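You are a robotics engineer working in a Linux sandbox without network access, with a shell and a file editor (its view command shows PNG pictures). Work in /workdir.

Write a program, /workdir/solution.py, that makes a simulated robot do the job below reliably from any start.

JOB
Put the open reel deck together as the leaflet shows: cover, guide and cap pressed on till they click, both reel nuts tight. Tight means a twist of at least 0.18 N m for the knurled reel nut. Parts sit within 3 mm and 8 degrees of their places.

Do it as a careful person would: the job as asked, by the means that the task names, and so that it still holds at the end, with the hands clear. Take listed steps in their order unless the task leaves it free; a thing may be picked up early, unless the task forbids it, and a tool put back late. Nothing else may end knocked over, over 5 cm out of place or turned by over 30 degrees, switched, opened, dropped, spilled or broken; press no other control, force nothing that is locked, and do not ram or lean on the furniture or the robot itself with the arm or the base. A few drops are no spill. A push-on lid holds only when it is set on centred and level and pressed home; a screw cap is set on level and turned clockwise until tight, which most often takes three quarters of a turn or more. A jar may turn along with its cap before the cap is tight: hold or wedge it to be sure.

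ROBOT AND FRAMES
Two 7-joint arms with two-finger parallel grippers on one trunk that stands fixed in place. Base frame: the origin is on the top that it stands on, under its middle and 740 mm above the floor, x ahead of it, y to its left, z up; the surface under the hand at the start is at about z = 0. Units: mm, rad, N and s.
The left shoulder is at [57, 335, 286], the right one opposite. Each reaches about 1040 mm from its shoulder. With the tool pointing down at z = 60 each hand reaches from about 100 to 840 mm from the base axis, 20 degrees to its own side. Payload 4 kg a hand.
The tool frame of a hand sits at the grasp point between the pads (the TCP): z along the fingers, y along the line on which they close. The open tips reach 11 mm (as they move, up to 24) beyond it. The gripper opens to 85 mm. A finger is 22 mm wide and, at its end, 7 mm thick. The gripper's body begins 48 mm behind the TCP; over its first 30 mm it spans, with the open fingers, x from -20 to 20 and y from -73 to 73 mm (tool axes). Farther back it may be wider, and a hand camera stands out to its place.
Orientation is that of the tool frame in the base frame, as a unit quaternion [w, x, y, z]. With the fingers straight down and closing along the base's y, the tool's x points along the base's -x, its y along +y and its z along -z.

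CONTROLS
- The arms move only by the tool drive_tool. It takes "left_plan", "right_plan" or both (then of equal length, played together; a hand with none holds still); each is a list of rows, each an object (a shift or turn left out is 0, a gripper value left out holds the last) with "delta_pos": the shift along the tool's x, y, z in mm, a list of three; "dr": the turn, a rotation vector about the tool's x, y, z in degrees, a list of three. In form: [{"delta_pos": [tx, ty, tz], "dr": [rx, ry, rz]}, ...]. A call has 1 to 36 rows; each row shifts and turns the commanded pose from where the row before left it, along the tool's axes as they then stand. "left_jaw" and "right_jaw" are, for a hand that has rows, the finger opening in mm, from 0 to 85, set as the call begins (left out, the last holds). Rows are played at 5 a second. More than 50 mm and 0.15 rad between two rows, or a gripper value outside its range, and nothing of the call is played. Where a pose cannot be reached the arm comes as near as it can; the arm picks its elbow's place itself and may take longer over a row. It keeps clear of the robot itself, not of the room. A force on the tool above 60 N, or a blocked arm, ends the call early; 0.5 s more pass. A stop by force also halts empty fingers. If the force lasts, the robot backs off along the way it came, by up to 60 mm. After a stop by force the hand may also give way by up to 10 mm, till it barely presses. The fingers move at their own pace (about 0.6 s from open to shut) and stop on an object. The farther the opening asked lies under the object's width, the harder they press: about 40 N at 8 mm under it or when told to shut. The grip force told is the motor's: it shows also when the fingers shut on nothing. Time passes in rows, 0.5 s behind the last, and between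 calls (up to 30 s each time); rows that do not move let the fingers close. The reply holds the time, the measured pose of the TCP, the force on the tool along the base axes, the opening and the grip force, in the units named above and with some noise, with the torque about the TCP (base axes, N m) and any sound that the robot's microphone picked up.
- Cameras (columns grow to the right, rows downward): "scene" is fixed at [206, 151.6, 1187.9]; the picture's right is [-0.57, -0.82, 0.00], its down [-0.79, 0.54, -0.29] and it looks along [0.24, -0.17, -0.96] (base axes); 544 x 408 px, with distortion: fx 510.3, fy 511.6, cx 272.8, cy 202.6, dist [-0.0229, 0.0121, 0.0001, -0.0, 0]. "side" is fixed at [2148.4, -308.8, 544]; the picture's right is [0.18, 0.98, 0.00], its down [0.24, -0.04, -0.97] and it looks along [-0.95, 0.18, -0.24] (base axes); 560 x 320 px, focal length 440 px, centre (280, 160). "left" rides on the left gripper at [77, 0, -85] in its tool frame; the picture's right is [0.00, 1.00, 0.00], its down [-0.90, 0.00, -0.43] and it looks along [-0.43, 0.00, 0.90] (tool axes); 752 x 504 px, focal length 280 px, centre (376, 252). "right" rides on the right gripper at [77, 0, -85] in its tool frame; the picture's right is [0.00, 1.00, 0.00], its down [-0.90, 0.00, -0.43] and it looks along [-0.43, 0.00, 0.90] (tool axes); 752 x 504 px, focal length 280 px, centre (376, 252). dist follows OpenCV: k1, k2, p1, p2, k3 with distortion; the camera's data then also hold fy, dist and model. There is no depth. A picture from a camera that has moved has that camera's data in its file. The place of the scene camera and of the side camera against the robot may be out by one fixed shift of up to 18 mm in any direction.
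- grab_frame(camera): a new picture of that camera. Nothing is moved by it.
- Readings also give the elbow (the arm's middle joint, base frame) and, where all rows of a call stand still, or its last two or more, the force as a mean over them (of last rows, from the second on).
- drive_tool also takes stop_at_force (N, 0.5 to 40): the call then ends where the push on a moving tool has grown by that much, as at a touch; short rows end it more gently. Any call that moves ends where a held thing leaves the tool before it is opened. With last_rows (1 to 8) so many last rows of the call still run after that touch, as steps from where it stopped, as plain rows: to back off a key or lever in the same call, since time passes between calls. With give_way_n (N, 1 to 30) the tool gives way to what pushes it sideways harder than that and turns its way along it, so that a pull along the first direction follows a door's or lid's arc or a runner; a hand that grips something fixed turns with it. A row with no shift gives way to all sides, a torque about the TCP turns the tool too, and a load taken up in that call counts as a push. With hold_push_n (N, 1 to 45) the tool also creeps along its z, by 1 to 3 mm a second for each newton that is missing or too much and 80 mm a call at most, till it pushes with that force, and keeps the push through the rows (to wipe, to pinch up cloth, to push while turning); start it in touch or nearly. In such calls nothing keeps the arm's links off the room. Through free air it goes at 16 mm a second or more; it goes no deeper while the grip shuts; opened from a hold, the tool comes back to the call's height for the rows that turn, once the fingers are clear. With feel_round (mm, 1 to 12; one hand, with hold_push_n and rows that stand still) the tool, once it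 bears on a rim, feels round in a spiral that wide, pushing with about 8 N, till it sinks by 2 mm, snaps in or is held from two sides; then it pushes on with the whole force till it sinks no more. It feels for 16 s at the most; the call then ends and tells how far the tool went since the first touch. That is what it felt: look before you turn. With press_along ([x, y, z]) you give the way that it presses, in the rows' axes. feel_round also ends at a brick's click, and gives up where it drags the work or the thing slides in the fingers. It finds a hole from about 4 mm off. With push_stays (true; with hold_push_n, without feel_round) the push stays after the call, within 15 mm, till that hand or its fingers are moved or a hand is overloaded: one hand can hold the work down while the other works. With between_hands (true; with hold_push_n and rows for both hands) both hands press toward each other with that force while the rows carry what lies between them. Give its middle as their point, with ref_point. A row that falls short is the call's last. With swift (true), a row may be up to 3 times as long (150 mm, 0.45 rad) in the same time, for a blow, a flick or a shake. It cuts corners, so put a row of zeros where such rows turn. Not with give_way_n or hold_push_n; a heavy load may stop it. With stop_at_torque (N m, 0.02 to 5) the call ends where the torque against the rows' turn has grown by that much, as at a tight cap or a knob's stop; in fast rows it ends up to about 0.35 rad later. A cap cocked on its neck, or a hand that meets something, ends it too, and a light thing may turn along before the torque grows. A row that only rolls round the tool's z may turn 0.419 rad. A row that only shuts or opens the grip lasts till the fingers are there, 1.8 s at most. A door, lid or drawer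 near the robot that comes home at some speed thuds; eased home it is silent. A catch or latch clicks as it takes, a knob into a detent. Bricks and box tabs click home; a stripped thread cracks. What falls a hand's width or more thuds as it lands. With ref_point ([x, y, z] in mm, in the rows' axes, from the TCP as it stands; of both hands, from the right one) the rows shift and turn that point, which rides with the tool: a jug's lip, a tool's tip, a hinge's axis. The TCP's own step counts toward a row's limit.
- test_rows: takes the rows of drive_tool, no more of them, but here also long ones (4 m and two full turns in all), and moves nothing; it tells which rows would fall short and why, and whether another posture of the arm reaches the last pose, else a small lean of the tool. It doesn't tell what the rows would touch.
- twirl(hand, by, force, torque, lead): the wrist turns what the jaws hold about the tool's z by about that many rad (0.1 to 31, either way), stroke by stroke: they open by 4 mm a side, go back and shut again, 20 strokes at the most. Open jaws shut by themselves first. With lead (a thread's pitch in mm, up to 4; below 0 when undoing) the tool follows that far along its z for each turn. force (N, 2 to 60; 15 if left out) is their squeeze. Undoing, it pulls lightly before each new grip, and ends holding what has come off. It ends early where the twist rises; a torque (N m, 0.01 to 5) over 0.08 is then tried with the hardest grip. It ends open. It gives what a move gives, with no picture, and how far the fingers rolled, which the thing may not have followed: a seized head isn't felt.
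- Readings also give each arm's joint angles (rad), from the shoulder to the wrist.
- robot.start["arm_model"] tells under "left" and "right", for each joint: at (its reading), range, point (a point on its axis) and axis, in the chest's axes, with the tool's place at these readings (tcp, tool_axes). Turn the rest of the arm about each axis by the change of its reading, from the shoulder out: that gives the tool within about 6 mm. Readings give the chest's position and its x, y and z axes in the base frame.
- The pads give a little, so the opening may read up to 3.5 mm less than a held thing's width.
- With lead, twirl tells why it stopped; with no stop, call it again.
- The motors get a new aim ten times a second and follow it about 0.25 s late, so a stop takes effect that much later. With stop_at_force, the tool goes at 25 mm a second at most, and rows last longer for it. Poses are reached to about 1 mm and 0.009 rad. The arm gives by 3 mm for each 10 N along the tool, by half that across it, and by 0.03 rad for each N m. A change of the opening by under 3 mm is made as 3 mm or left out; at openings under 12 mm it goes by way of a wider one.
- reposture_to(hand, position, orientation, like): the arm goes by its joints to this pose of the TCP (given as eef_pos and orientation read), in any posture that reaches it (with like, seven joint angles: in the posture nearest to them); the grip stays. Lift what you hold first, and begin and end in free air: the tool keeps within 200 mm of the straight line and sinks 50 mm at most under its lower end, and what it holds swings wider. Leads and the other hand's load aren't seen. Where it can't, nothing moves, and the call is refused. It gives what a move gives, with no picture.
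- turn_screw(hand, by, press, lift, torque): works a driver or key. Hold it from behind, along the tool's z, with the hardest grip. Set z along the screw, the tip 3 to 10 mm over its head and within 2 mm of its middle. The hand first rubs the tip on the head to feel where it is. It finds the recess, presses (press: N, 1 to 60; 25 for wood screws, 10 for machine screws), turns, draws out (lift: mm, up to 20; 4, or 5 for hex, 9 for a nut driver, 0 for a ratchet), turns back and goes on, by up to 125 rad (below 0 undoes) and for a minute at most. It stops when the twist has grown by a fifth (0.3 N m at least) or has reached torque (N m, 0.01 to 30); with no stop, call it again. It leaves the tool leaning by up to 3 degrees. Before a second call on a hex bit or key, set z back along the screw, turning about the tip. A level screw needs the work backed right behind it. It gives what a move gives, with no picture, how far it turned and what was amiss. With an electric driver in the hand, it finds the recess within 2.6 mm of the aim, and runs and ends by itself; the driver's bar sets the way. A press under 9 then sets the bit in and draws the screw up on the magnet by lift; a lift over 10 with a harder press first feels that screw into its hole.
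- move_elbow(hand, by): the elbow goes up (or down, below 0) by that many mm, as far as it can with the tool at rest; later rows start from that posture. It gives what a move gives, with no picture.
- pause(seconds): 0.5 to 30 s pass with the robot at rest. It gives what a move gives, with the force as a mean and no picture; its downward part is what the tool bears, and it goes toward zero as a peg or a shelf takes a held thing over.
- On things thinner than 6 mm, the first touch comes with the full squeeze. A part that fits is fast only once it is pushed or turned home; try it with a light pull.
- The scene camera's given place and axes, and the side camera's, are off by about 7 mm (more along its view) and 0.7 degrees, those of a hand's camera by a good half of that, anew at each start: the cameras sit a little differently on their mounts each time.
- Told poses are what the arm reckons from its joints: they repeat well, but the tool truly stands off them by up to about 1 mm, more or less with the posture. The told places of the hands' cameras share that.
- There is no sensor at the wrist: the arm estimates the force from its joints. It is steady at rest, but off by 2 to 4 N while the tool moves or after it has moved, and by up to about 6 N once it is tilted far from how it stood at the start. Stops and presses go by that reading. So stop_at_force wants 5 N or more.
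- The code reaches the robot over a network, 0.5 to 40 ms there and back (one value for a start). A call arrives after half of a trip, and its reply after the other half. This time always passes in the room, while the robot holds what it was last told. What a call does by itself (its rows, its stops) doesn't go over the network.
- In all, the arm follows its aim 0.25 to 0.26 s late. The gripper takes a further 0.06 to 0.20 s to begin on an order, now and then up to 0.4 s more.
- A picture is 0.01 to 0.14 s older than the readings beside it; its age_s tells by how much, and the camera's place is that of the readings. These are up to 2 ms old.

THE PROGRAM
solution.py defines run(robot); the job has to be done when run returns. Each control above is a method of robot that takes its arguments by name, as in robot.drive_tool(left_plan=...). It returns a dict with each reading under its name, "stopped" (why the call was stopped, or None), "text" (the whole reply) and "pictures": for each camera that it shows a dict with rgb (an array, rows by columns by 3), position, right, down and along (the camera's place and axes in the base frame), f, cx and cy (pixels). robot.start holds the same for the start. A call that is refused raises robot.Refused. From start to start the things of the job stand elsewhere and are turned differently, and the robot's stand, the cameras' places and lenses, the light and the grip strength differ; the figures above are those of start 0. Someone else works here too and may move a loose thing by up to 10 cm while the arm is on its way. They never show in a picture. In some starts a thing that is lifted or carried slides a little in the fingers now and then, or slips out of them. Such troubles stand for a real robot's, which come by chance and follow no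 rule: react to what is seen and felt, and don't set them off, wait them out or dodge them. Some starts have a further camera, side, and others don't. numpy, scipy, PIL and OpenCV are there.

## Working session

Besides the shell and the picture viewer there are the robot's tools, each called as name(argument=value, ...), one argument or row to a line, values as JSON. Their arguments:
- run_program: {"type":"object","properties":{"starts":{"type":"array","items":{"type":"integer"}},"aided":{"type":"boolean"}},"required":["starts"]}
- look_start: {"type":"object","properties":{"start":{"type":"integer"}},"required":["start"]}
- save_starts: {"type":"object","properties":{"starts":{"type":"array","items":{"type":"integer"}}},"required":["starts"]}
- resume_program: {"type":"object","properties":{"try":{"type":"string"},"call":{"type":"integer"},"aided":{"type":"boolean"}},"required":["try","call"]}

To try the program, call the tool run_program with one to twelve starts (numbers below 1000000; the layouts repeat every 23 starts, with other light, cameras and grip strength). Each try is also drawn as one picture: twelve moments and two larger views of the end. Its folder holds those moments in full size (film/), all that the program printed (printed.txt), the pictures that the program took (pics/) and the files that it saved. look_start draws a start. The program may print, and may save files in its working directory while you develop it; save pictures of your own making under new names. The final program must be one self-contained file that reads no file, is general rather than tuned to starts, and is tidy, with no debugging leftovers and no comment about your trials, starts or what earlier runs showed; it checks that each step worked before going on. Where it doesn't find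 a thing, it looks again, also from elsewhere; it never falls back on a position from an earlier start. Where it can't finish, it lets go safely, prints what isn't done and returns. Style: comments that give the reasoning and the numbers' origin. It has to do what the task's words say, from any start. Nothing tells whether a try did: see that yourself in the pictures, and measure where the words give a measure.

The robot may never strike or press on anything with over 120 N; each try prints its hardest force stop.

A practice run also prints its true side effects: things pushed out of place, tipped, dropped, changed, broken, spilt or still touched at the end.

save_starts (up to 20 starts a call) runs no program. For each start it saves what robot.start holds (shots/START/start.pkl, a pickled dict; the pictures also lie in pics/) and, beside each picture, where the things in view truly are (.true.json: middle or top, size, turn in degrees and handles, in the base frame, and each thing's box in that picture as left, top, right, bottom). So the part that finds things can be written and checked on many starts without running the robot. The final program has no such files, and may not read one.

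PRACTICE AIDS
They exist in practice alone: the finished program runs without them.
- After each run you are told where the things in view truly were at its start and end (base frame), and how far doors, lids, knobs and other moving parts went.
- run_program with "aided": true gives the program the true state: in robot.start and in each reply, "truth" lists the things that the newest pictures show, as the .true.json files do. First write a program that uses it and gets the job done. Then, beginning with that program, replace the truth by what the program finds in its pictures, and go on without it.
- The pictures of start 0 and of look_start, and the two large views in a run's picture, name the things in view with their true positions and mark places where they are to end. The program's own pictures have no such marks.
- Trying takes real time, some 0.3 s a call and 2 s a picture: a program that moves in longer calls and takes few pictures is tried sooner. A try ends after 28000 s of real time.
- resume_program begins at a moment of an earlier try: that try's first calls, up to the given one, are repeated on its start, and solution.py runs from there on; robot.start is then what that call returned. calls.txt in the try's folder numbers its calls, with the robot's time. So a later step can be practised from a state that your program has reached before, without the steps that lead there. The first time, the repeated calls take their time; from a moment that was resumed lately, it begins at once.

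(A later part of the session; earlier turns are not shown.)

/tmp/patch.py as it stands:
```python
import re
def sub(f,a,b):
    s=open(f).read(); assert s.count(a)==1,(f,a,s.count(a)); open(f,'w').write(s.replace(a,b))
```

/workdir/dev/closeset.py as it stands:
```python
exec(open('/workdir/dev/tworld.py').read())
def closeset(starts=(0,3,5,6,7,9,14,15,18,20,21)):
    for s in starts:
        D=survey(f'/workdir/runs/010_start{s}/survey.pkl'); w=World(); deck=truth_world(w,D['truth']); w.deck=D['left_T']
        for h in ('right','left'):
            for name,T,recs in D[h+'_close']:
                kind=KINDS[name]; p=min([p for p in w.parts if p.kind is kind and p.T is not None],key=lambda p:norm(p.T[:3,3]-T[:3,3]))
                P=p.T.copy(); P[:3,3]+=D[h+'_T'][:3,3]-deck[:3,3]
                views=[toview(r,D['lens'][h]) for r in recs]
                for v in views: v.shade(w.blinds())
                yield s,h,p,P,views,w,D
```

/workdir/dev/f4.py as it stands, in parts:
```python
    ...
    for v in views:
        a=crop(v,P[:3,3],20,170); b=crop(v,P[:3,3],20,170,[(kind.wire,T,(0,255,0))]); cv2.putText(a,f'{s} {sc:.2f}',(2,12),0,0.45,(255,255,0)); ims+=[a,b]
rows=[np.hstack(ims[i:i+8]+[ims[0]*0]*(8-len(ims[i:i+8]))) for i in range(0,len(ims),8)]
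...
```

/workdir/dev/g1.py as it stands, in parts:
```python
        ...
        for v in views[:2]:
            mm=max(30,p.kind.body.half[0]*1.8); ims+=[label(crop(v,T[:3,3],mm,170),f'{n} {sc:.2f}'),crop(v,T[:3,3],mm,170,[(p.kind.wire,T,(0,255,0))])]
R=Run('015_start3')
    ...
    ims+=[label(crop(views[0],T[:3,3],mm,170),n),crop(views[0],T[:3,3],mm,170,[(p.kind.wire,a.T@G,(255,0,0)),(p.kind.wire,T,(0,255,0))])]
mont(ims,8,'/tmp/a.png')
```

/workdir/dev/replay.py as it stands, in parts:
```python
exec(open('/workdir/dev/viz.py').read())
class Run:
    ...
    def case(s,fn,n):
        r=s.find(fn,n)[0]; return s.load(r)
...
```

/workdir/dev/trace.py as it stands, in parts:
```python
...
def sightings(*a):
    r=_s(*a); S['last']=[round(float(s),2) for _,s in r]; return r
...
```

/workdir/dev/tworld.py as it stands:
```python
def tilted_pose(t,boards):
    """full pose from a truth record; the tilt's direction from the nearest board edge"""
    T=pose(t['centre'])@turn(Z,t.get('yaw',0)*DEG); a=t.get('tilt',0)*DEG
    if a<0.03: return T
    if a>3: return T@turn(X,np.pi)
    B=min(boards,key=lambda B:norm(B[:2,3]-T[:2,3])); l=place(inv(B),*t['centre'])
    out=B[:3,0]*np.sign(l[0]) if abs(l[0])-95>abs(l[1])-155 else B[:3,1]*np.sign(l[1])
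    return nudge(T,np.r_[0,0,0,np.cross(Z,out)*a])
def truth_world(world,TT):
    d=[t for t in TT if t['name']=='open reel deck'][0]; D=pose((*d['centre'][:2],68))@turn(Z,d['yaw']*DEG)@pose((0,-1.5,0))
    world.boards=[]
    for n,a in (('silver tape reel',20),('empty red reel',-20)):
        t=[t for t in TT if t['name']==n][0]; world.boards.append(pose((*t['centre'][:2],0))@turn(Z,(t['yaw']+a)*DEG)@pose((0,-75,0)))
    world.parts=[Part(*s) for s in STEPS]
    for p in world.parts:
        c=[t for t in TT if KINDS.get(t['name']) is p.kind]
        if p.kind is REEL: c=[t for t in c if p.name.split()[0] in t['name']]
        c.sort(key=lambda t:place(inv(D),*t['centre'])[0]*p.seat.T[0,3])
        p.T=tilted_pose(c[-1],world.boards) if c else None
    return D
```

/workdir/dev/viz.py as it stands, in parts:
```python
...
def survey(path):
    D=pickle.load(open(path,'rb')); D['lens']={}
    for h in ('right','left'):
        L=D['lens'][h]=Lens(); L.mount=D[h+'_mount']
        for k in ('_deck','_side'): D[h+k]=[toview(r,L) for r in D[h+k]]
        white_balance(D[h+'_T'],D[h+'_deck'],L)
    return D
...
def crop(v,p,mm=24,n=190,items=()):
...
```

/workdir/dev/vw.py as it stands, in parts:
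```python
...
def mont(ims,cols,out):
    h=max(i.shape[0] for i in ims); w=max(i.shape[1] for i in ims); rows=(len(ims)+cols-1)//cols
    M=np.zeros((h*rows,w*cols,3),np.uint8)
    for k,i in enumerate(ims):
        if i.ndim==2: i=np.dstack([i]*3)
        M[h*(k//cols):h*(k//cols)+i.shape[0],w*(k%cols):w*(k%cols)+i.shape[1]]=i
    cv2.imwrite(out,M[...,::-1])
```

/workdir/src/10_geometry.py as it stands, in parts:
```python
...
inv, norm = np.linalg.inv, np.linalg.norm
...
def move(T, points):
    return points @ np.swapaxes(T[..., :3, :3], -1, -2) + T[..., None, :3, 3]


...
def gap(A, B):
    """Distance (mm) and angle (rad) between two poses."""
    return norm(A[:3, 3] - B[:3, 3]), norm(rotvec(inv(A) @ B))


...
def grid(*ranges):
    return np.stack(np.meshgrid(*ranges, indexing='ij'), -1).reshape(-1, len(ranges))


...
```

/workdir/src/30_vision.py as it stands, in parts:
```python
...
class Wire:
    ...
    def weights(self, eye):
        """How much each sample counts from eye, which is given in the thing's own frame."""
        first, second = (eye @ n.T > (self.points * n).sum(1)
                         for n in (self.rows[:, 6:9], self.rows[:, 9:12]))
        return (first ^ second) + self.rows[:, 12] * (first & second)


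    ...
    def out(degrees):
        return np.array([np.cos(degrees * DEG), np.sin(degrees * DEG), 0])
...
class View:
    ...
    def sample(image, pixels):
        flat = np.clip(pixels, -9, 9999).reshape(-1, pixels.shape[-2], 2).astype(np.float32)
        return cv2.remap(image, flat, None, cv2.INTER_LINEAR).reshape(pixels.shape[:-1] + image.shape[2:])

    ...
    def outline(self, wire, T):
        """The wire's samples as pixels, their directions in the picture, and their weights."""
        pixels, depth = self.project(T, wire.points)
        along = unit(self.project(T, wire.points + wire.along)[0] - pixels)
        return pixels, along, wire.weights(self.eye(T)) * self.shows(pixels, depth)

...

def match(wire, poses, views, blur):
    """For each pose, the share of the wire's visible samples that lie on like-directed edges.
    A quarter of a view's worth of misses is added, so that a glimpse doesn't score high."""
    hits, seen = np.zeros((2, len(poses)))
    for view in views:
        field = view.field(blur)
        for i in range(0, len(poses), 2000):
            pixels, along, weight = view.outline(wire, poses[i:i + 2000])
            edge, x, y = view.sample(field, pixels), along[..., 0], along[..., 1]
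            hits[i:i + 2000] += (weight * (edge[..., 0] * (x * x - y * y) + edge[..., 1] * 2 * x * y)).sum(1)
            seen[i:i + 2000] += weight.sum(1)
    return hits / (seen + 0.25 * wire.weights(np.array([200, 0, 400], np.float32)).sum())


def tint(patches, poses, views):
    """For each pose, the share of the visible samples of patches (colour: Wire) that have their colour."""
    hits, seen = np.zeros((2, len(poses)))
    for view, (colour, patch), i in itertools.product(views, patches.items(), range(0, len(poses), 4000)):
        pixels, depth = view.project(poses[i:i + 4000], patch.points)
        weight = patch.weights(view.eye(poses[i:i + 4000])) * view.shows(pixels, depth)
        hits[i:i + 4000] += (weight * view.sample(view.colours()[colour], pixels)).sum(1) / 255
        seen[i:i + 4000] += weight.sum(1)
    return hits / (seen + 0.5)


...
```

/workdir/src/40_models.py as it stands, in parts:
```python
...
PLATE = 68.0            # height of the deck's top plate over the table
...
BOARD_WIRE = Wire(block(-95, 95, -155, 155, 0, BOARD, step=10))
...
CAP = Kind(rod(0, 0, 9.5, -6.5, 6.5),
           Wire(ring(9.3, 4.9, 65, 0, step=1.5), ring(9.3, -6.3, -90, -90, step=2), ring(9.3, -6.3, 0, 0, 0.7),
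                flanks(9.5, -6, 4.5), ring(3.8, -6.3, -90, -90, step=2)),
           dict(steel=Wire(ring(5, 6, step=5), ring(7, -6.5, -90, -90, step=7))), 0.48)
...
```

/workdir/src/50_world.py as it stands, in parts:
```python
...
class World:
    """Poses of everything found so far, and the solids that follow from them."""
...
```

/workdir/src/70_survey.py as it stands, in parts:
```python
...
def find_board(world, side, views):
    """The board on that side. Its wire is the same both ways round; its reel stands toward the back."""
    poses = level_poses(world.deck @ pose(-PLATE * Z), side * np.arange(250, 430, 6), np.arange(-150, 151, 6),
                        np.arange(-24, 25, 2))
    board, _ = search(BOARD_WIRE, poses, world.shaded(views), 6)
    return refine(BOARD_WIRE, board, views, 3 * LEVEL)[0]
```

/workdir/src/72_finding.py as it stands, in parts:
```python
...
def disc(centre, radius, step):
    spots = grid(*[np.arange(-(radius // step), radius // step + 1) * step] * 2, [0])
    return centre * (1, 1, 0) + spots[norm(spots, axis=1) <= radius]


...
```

View /workdir/runs/015_start3/film.png

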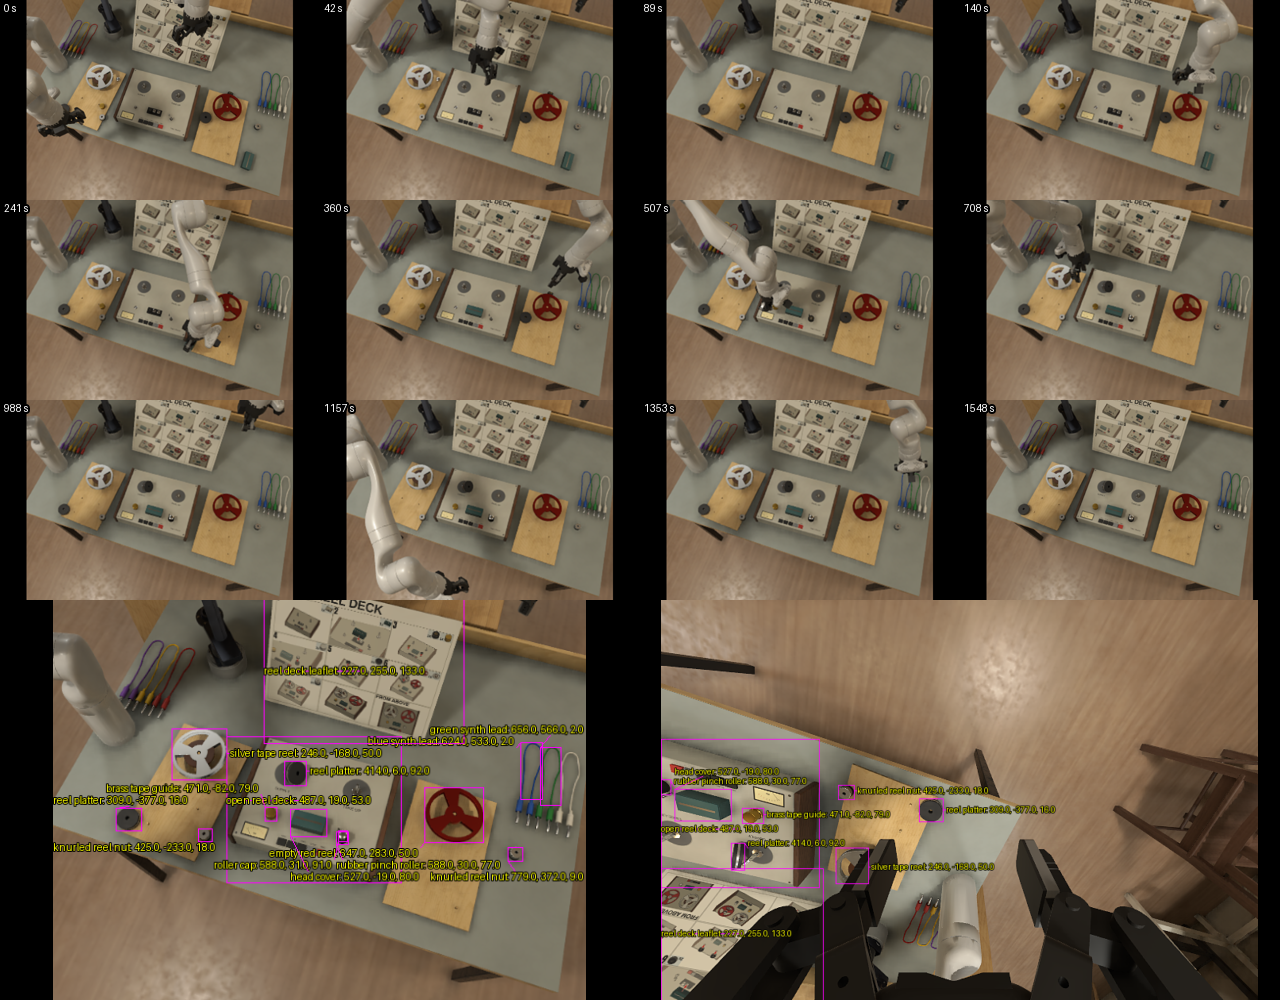

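```bash
cd /workdir; cat > /tmp/p.py <<'EOF'
exec(open('/tmp/patch.py').read())
s=open('src/30_vision.py').read(); i=s.index('def match('); j=s.index('def tint(')
open('src/30_vision.py','w').write(s[:i]+'''def match(wire, poses, views, blur):
    """For each pose, the share of the wire's visible samples that lie on like-directed edges.
    Hits count only as far as they run in several directions, or any straight edge would pass for
    a disc seen edge on. A quarter of a view's worth of misses is added, so that a glimpse doesn't
    score high."""
    def all_round(weight, doubled):
        total = weight.sum(1).clip(0)
        return np.sqrt((total ** 2 - (np.einsum('ps,psk->pk', weight, doubled) ** 2).sum(1)).clip(0))
    hits, seen = np.zeros((2, len(poses)))
    for view in views:
        field = view.field(blur)
        for i in range(0, len(poses), 1000):
            pixels, along, weight = view.outline(wire, poses[i:i + 1000])
            x, y = along[..., 0], along[..., 1]
            doubled = np.stack([x * x - y * y, 2 * x * y], -1)
            hits[i:i + 1000] += all_round(weight * np.einsum('psk,psk->ps', view.sample(field, pixels), doubled), doubled)
            seen[i:i + 1000] += all_round(weight, doubled)
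    return hits / (seen + 0.25 * wire.weights(np.array([200, 0, 400], np.float32)).sum())


'''+s[j:])
EOF
python3 /tmp/p.py
cat > dev/g3.py <<'EOF'
exec(open('/workdir/dev/replay.py').read()); exec(open('/workdir/dev/closeset.py').read())
for name,cases in (('015_start20',[57,63,101,173,194]),('015_start3',[74,93])):
    R=Run(name)
    for n in cases:
        w,(a,p,T),views=R.case('inspect',n)
        print(n,[round(s,2) for T,s in sightings(w,p,disc(T[:3,3],14,2),views[:2],True,1)],end='; ')
print()
import collections; out=collections.defaultdict(list); false=collections.defaultdict(list)
for s,h,p,P,views,w,D in closeset():
    f=sightings(w,p,disc(P[:3,3]+(3,-2,0),14,2),views,True,1); out[p.name.split()[-1]].append(f[0][1]*p.kind.usual)
    if p.kind is CAP or s in (0,7):
        far=disc(P[:3,3],100,3); far=far[norm(far[:,:2]-P[:2,3],axis=1)>p.kind.body.half[0]*2+3]
        false[p.name.split()[-1]]+=[c*p.kind.usual for G,c in sightings(w,p,far,views,True,1)]
for k in out: print(k,np.sort(out[k]),'false',np.sort(false[k]))
EOF
python3 dev/g3.py > /tmp/a.txt & 
cat > dev/g4.py <<'EOF'
exec(open('/workdir/dev/viz.py').read()); exec(open('/workdir/dev/tworld.py').read())
ims=[]
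for s in (0,3,5,6,7,9,14,15,18,20,21):
    D=survey(f'/workdir/runs/010_start{s}/survey.pkl'); w=World(); deck=truth_world(w,D['truth']); w.deck=D['left_T']; w.leaflet=D['leaflet']
    cap=[p for p in w.parts if p.kind is CAP][0]; P=cap.T; cap.T=None; res=[]; t=time.time(); b=[]
    for h in ('right','left'):
        side=D[h+'_s']; views=D[h+'_side']; spots=move(w.deck,grid(side*np.arange(170,545,4),np.arange(-245,230,4),[-PLATE]))
        res+=[(sc,T,views) for T,sc in sightings(w,cap,spots,views,False,3)]
        b.append(match(BOARD_WIRE,find_board(w,side,views)[None],views,1.5)[0])
    res.sort(key=lambda r:-r[0])
    print(s,[f'{sc:.2f}'+('*' if gap(T,P)[0]<6 else '') for sc,T,_ in res],np.array(b),round(time.time()-t))
    for sc,T,views in res[:3]:
        vv=sorted(views,key=lambda v:norm(v.T[:2,3]-T[:2,3]))[:2]
        for v in vv: im=crop(v,T[:3,3],28,110); cv2.putText(im,f'{s} {sc:.2f}',(2,12),0,0.42,(255,255,0)); ims.append(im)
mont(ims,12,'/tmp/a.png')
EOF
python3 dev/g4.py; wait; cat /tmp/a.txt
```

```text
0 ['0.91*', '0.53', '0.49', '0.43', '0.42', '0.38'] [0.66 0.7 ] 9
3 ['0.77*', '0.58', '0.46', '0.43', '0.38', '0.34'] [0.81 0.73] 10
5 ['0.95*', '0.40', '0.37', '0.36', '0.34', '0.30'] [0.63 0.71] 11
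6 ['0.84*', '0.50', '0.49', '0.45', '0.38', '0.37'] [0.72 0.66] 10
7 ['0.82*', '0.49', '0.46', '0.44', '0.29', '0.25'] [0.72 0.7 ] 10
9 ['1.00*', '0.51', '0.48', '0.43', '0.42', '0.41'] [0.64 0.8 ] 11
14 ['1.03*', '0.81', '0.46', '0.45', '0.36', '0.30'] [0.74 0.69] 10
15 ['0.81*', '0.51', '0.50', '0.42', '0.34', '0.32'] [0.61 0.75] 10
18 ['0.89*', '0.53', '0.52', '0.47', '0.41', '0.37'] [0.77 0.61] 11
20 ['0.88*', '0.59', '0.45', '0.35', '0.33', '0.30'] [0.73 0.76] 9
21 ['0.98*', '0.43', '0.40', '0.39', '0.34', '0.28'] [0.69 0.76] 10
57 [np.float64(0.11)]; 63 [np.float64(0.15)]; 101 [np.float64(0.65)]; 173 [np.float64(0.28)]; 194 [np.float64(0.68)]; 74 [np.float64(0.16)]; 93 [np.float64(0.45)]; 
platter [0.54 0.62 0.64 0.65 0.66 0.66 0.67 0.68 0.68 0.7  0.72 0.73 0.73 0.74 0.74 0.74 0.74 0.74 0.75 0.75 0.75 0.77] false [0.09 0.12 0.13 0.16]
nut [0.6  0.62 0.63 0.63 0.65 0.65 0.65 0.66 0.66 0.66 0.66 0.66 0.66 0.66 0.68 0.68 0.68 0.68 0.69 0.7  0.7  0.7 ] false [0.07 0.11 0.12 0.13]
cap [0.39 0.39 0.4  0.43 0.47 0.48 0.48 0.49 0.51 0.51 0.54] false [0.14 0.14 0.15 0.15 0.16 0.16 0.18 0.18 0.19 0.2  0.24]
guide [0.34 0.42 0.49 0.55 0.55 0.58 0.59 0.6  0.6  0.62 0.64] false [0.11]
roller [0.67 0.68 0.71 0.73 0.75 0.76 0.76 0.76 0.77 0.78 0.81] false [0.1 0.1]
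cover [0.48 0.48 0.52 0.58 0.6  0.64 0.64 0.66 0.67 0.71 0.74] false [0.08 0.16]
```

View /tmp/a.png

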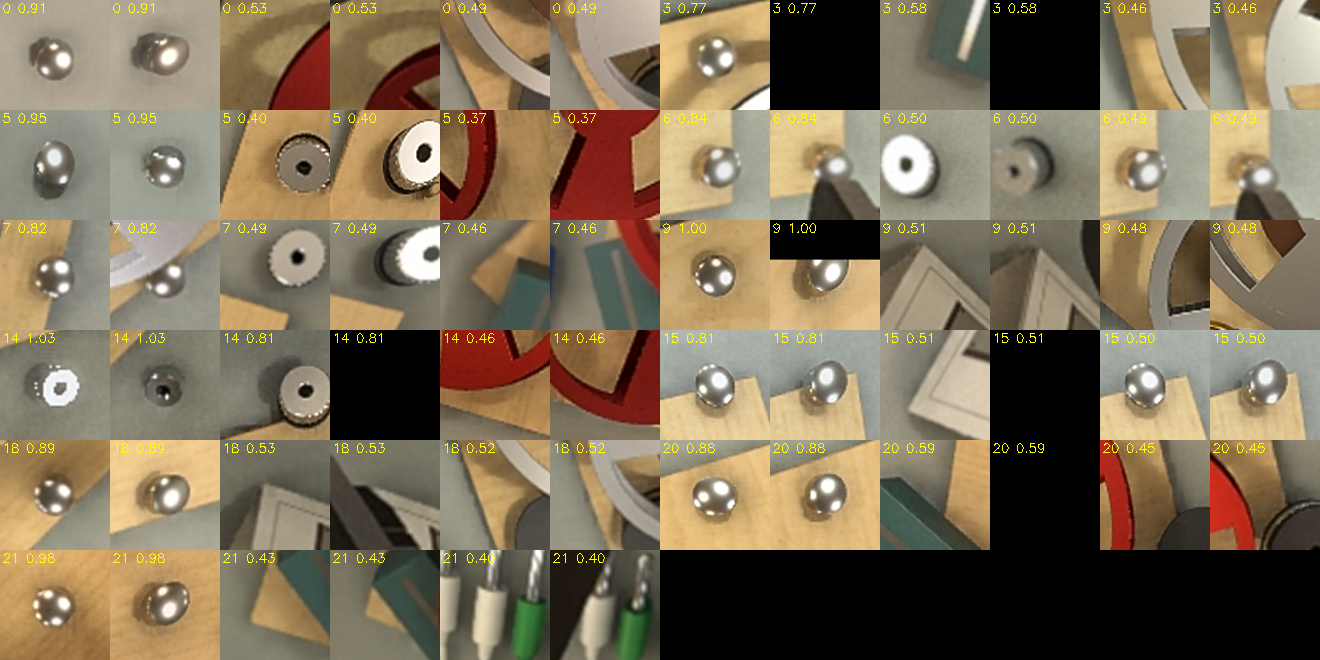

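```bash
cd /workdir; ls; wc -l src/* dev/*; ls runs | tail -30
```

```text
dev
pics
runs
shots
solution.py
src
start0
v
   158 src/10_geometry.py
   103 src/20_robot_model.py
   261 src/30_vision.py
   134 src/40_models.py
    67 src/50_world.py
   247 src/60_arm.py
    95 src/70_survey.py
   223 src/72_finding.py
   206 src/75_planning.py
   174 src/80_handling.py
    95 src/90_job.py
     1 dev/all13.sh
   301 dev/alltruth.pkl
    44 dev/ba.py
     4 dev/ba2.npy
    44 dev/ba2.py
     7 dev/build.py
    11 dev/closeset.py
    15 dev/cut.py
    42 dev/cut2.py
    27 dev/dbgroute.py
    22 dev/dry.py
    15 dev/e1.py
    37 dev/e2.py
    13 dev/f1.py
    22 dev/f2.py
    10 dev/f3.py
    10 dev/f4.py
    19 dev/f5.py
    19 dev/f6.py
     7 dev/f7.py
    28 dev/fake.py
    14 dev/g1.py
     7 dev/g2.py
    14 dev/g3.py
    15 dev/g4.py
     1 dev/he.npy
    14 dev/leaf.py
    87 dev/lib0.py
    72 dev/p1.py
     0 dev/p1t.py
    76 dev/p2.py
    31 dev/replay.py
     9 dev/t1.py
    14 dev/t10.py
    26 dev/t11.py
    14 dev/t12.py
    34 dev/t13.py
    11 dev/t14.py
    31 dev/t15.py
    11 dev/t16.py
     8 dev/t17.py
    22 dev/t18.py
     6 dev/t19.py
    18 dev/t2.py
    19 dev/t3.py
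    13 dev/t4.py
    23 dev/t5.py
     6 dev/t6.py
    14 dev/t7.py
    11 dev/t8.py
     9 dev/t9.py
    72 dev/trace.py
     6 dev/truth.py
    20 dev/tworld.py
    34 dev/viz.py
    10 dev/vw.py
  3233 total
003_start2
004_start2
006_start11
007_start11
008_start0
008_start11
008_start13
009_start15
009_start6
010_start0
010_start1
010_start14
010_start15
010_start18
010_start20
010_start21
010_start3
010_start5
010_start6
010_start7
010_start9
011_start11
012_start11
013_start11
014_start20
014_start3
015_start20
015_start3
```

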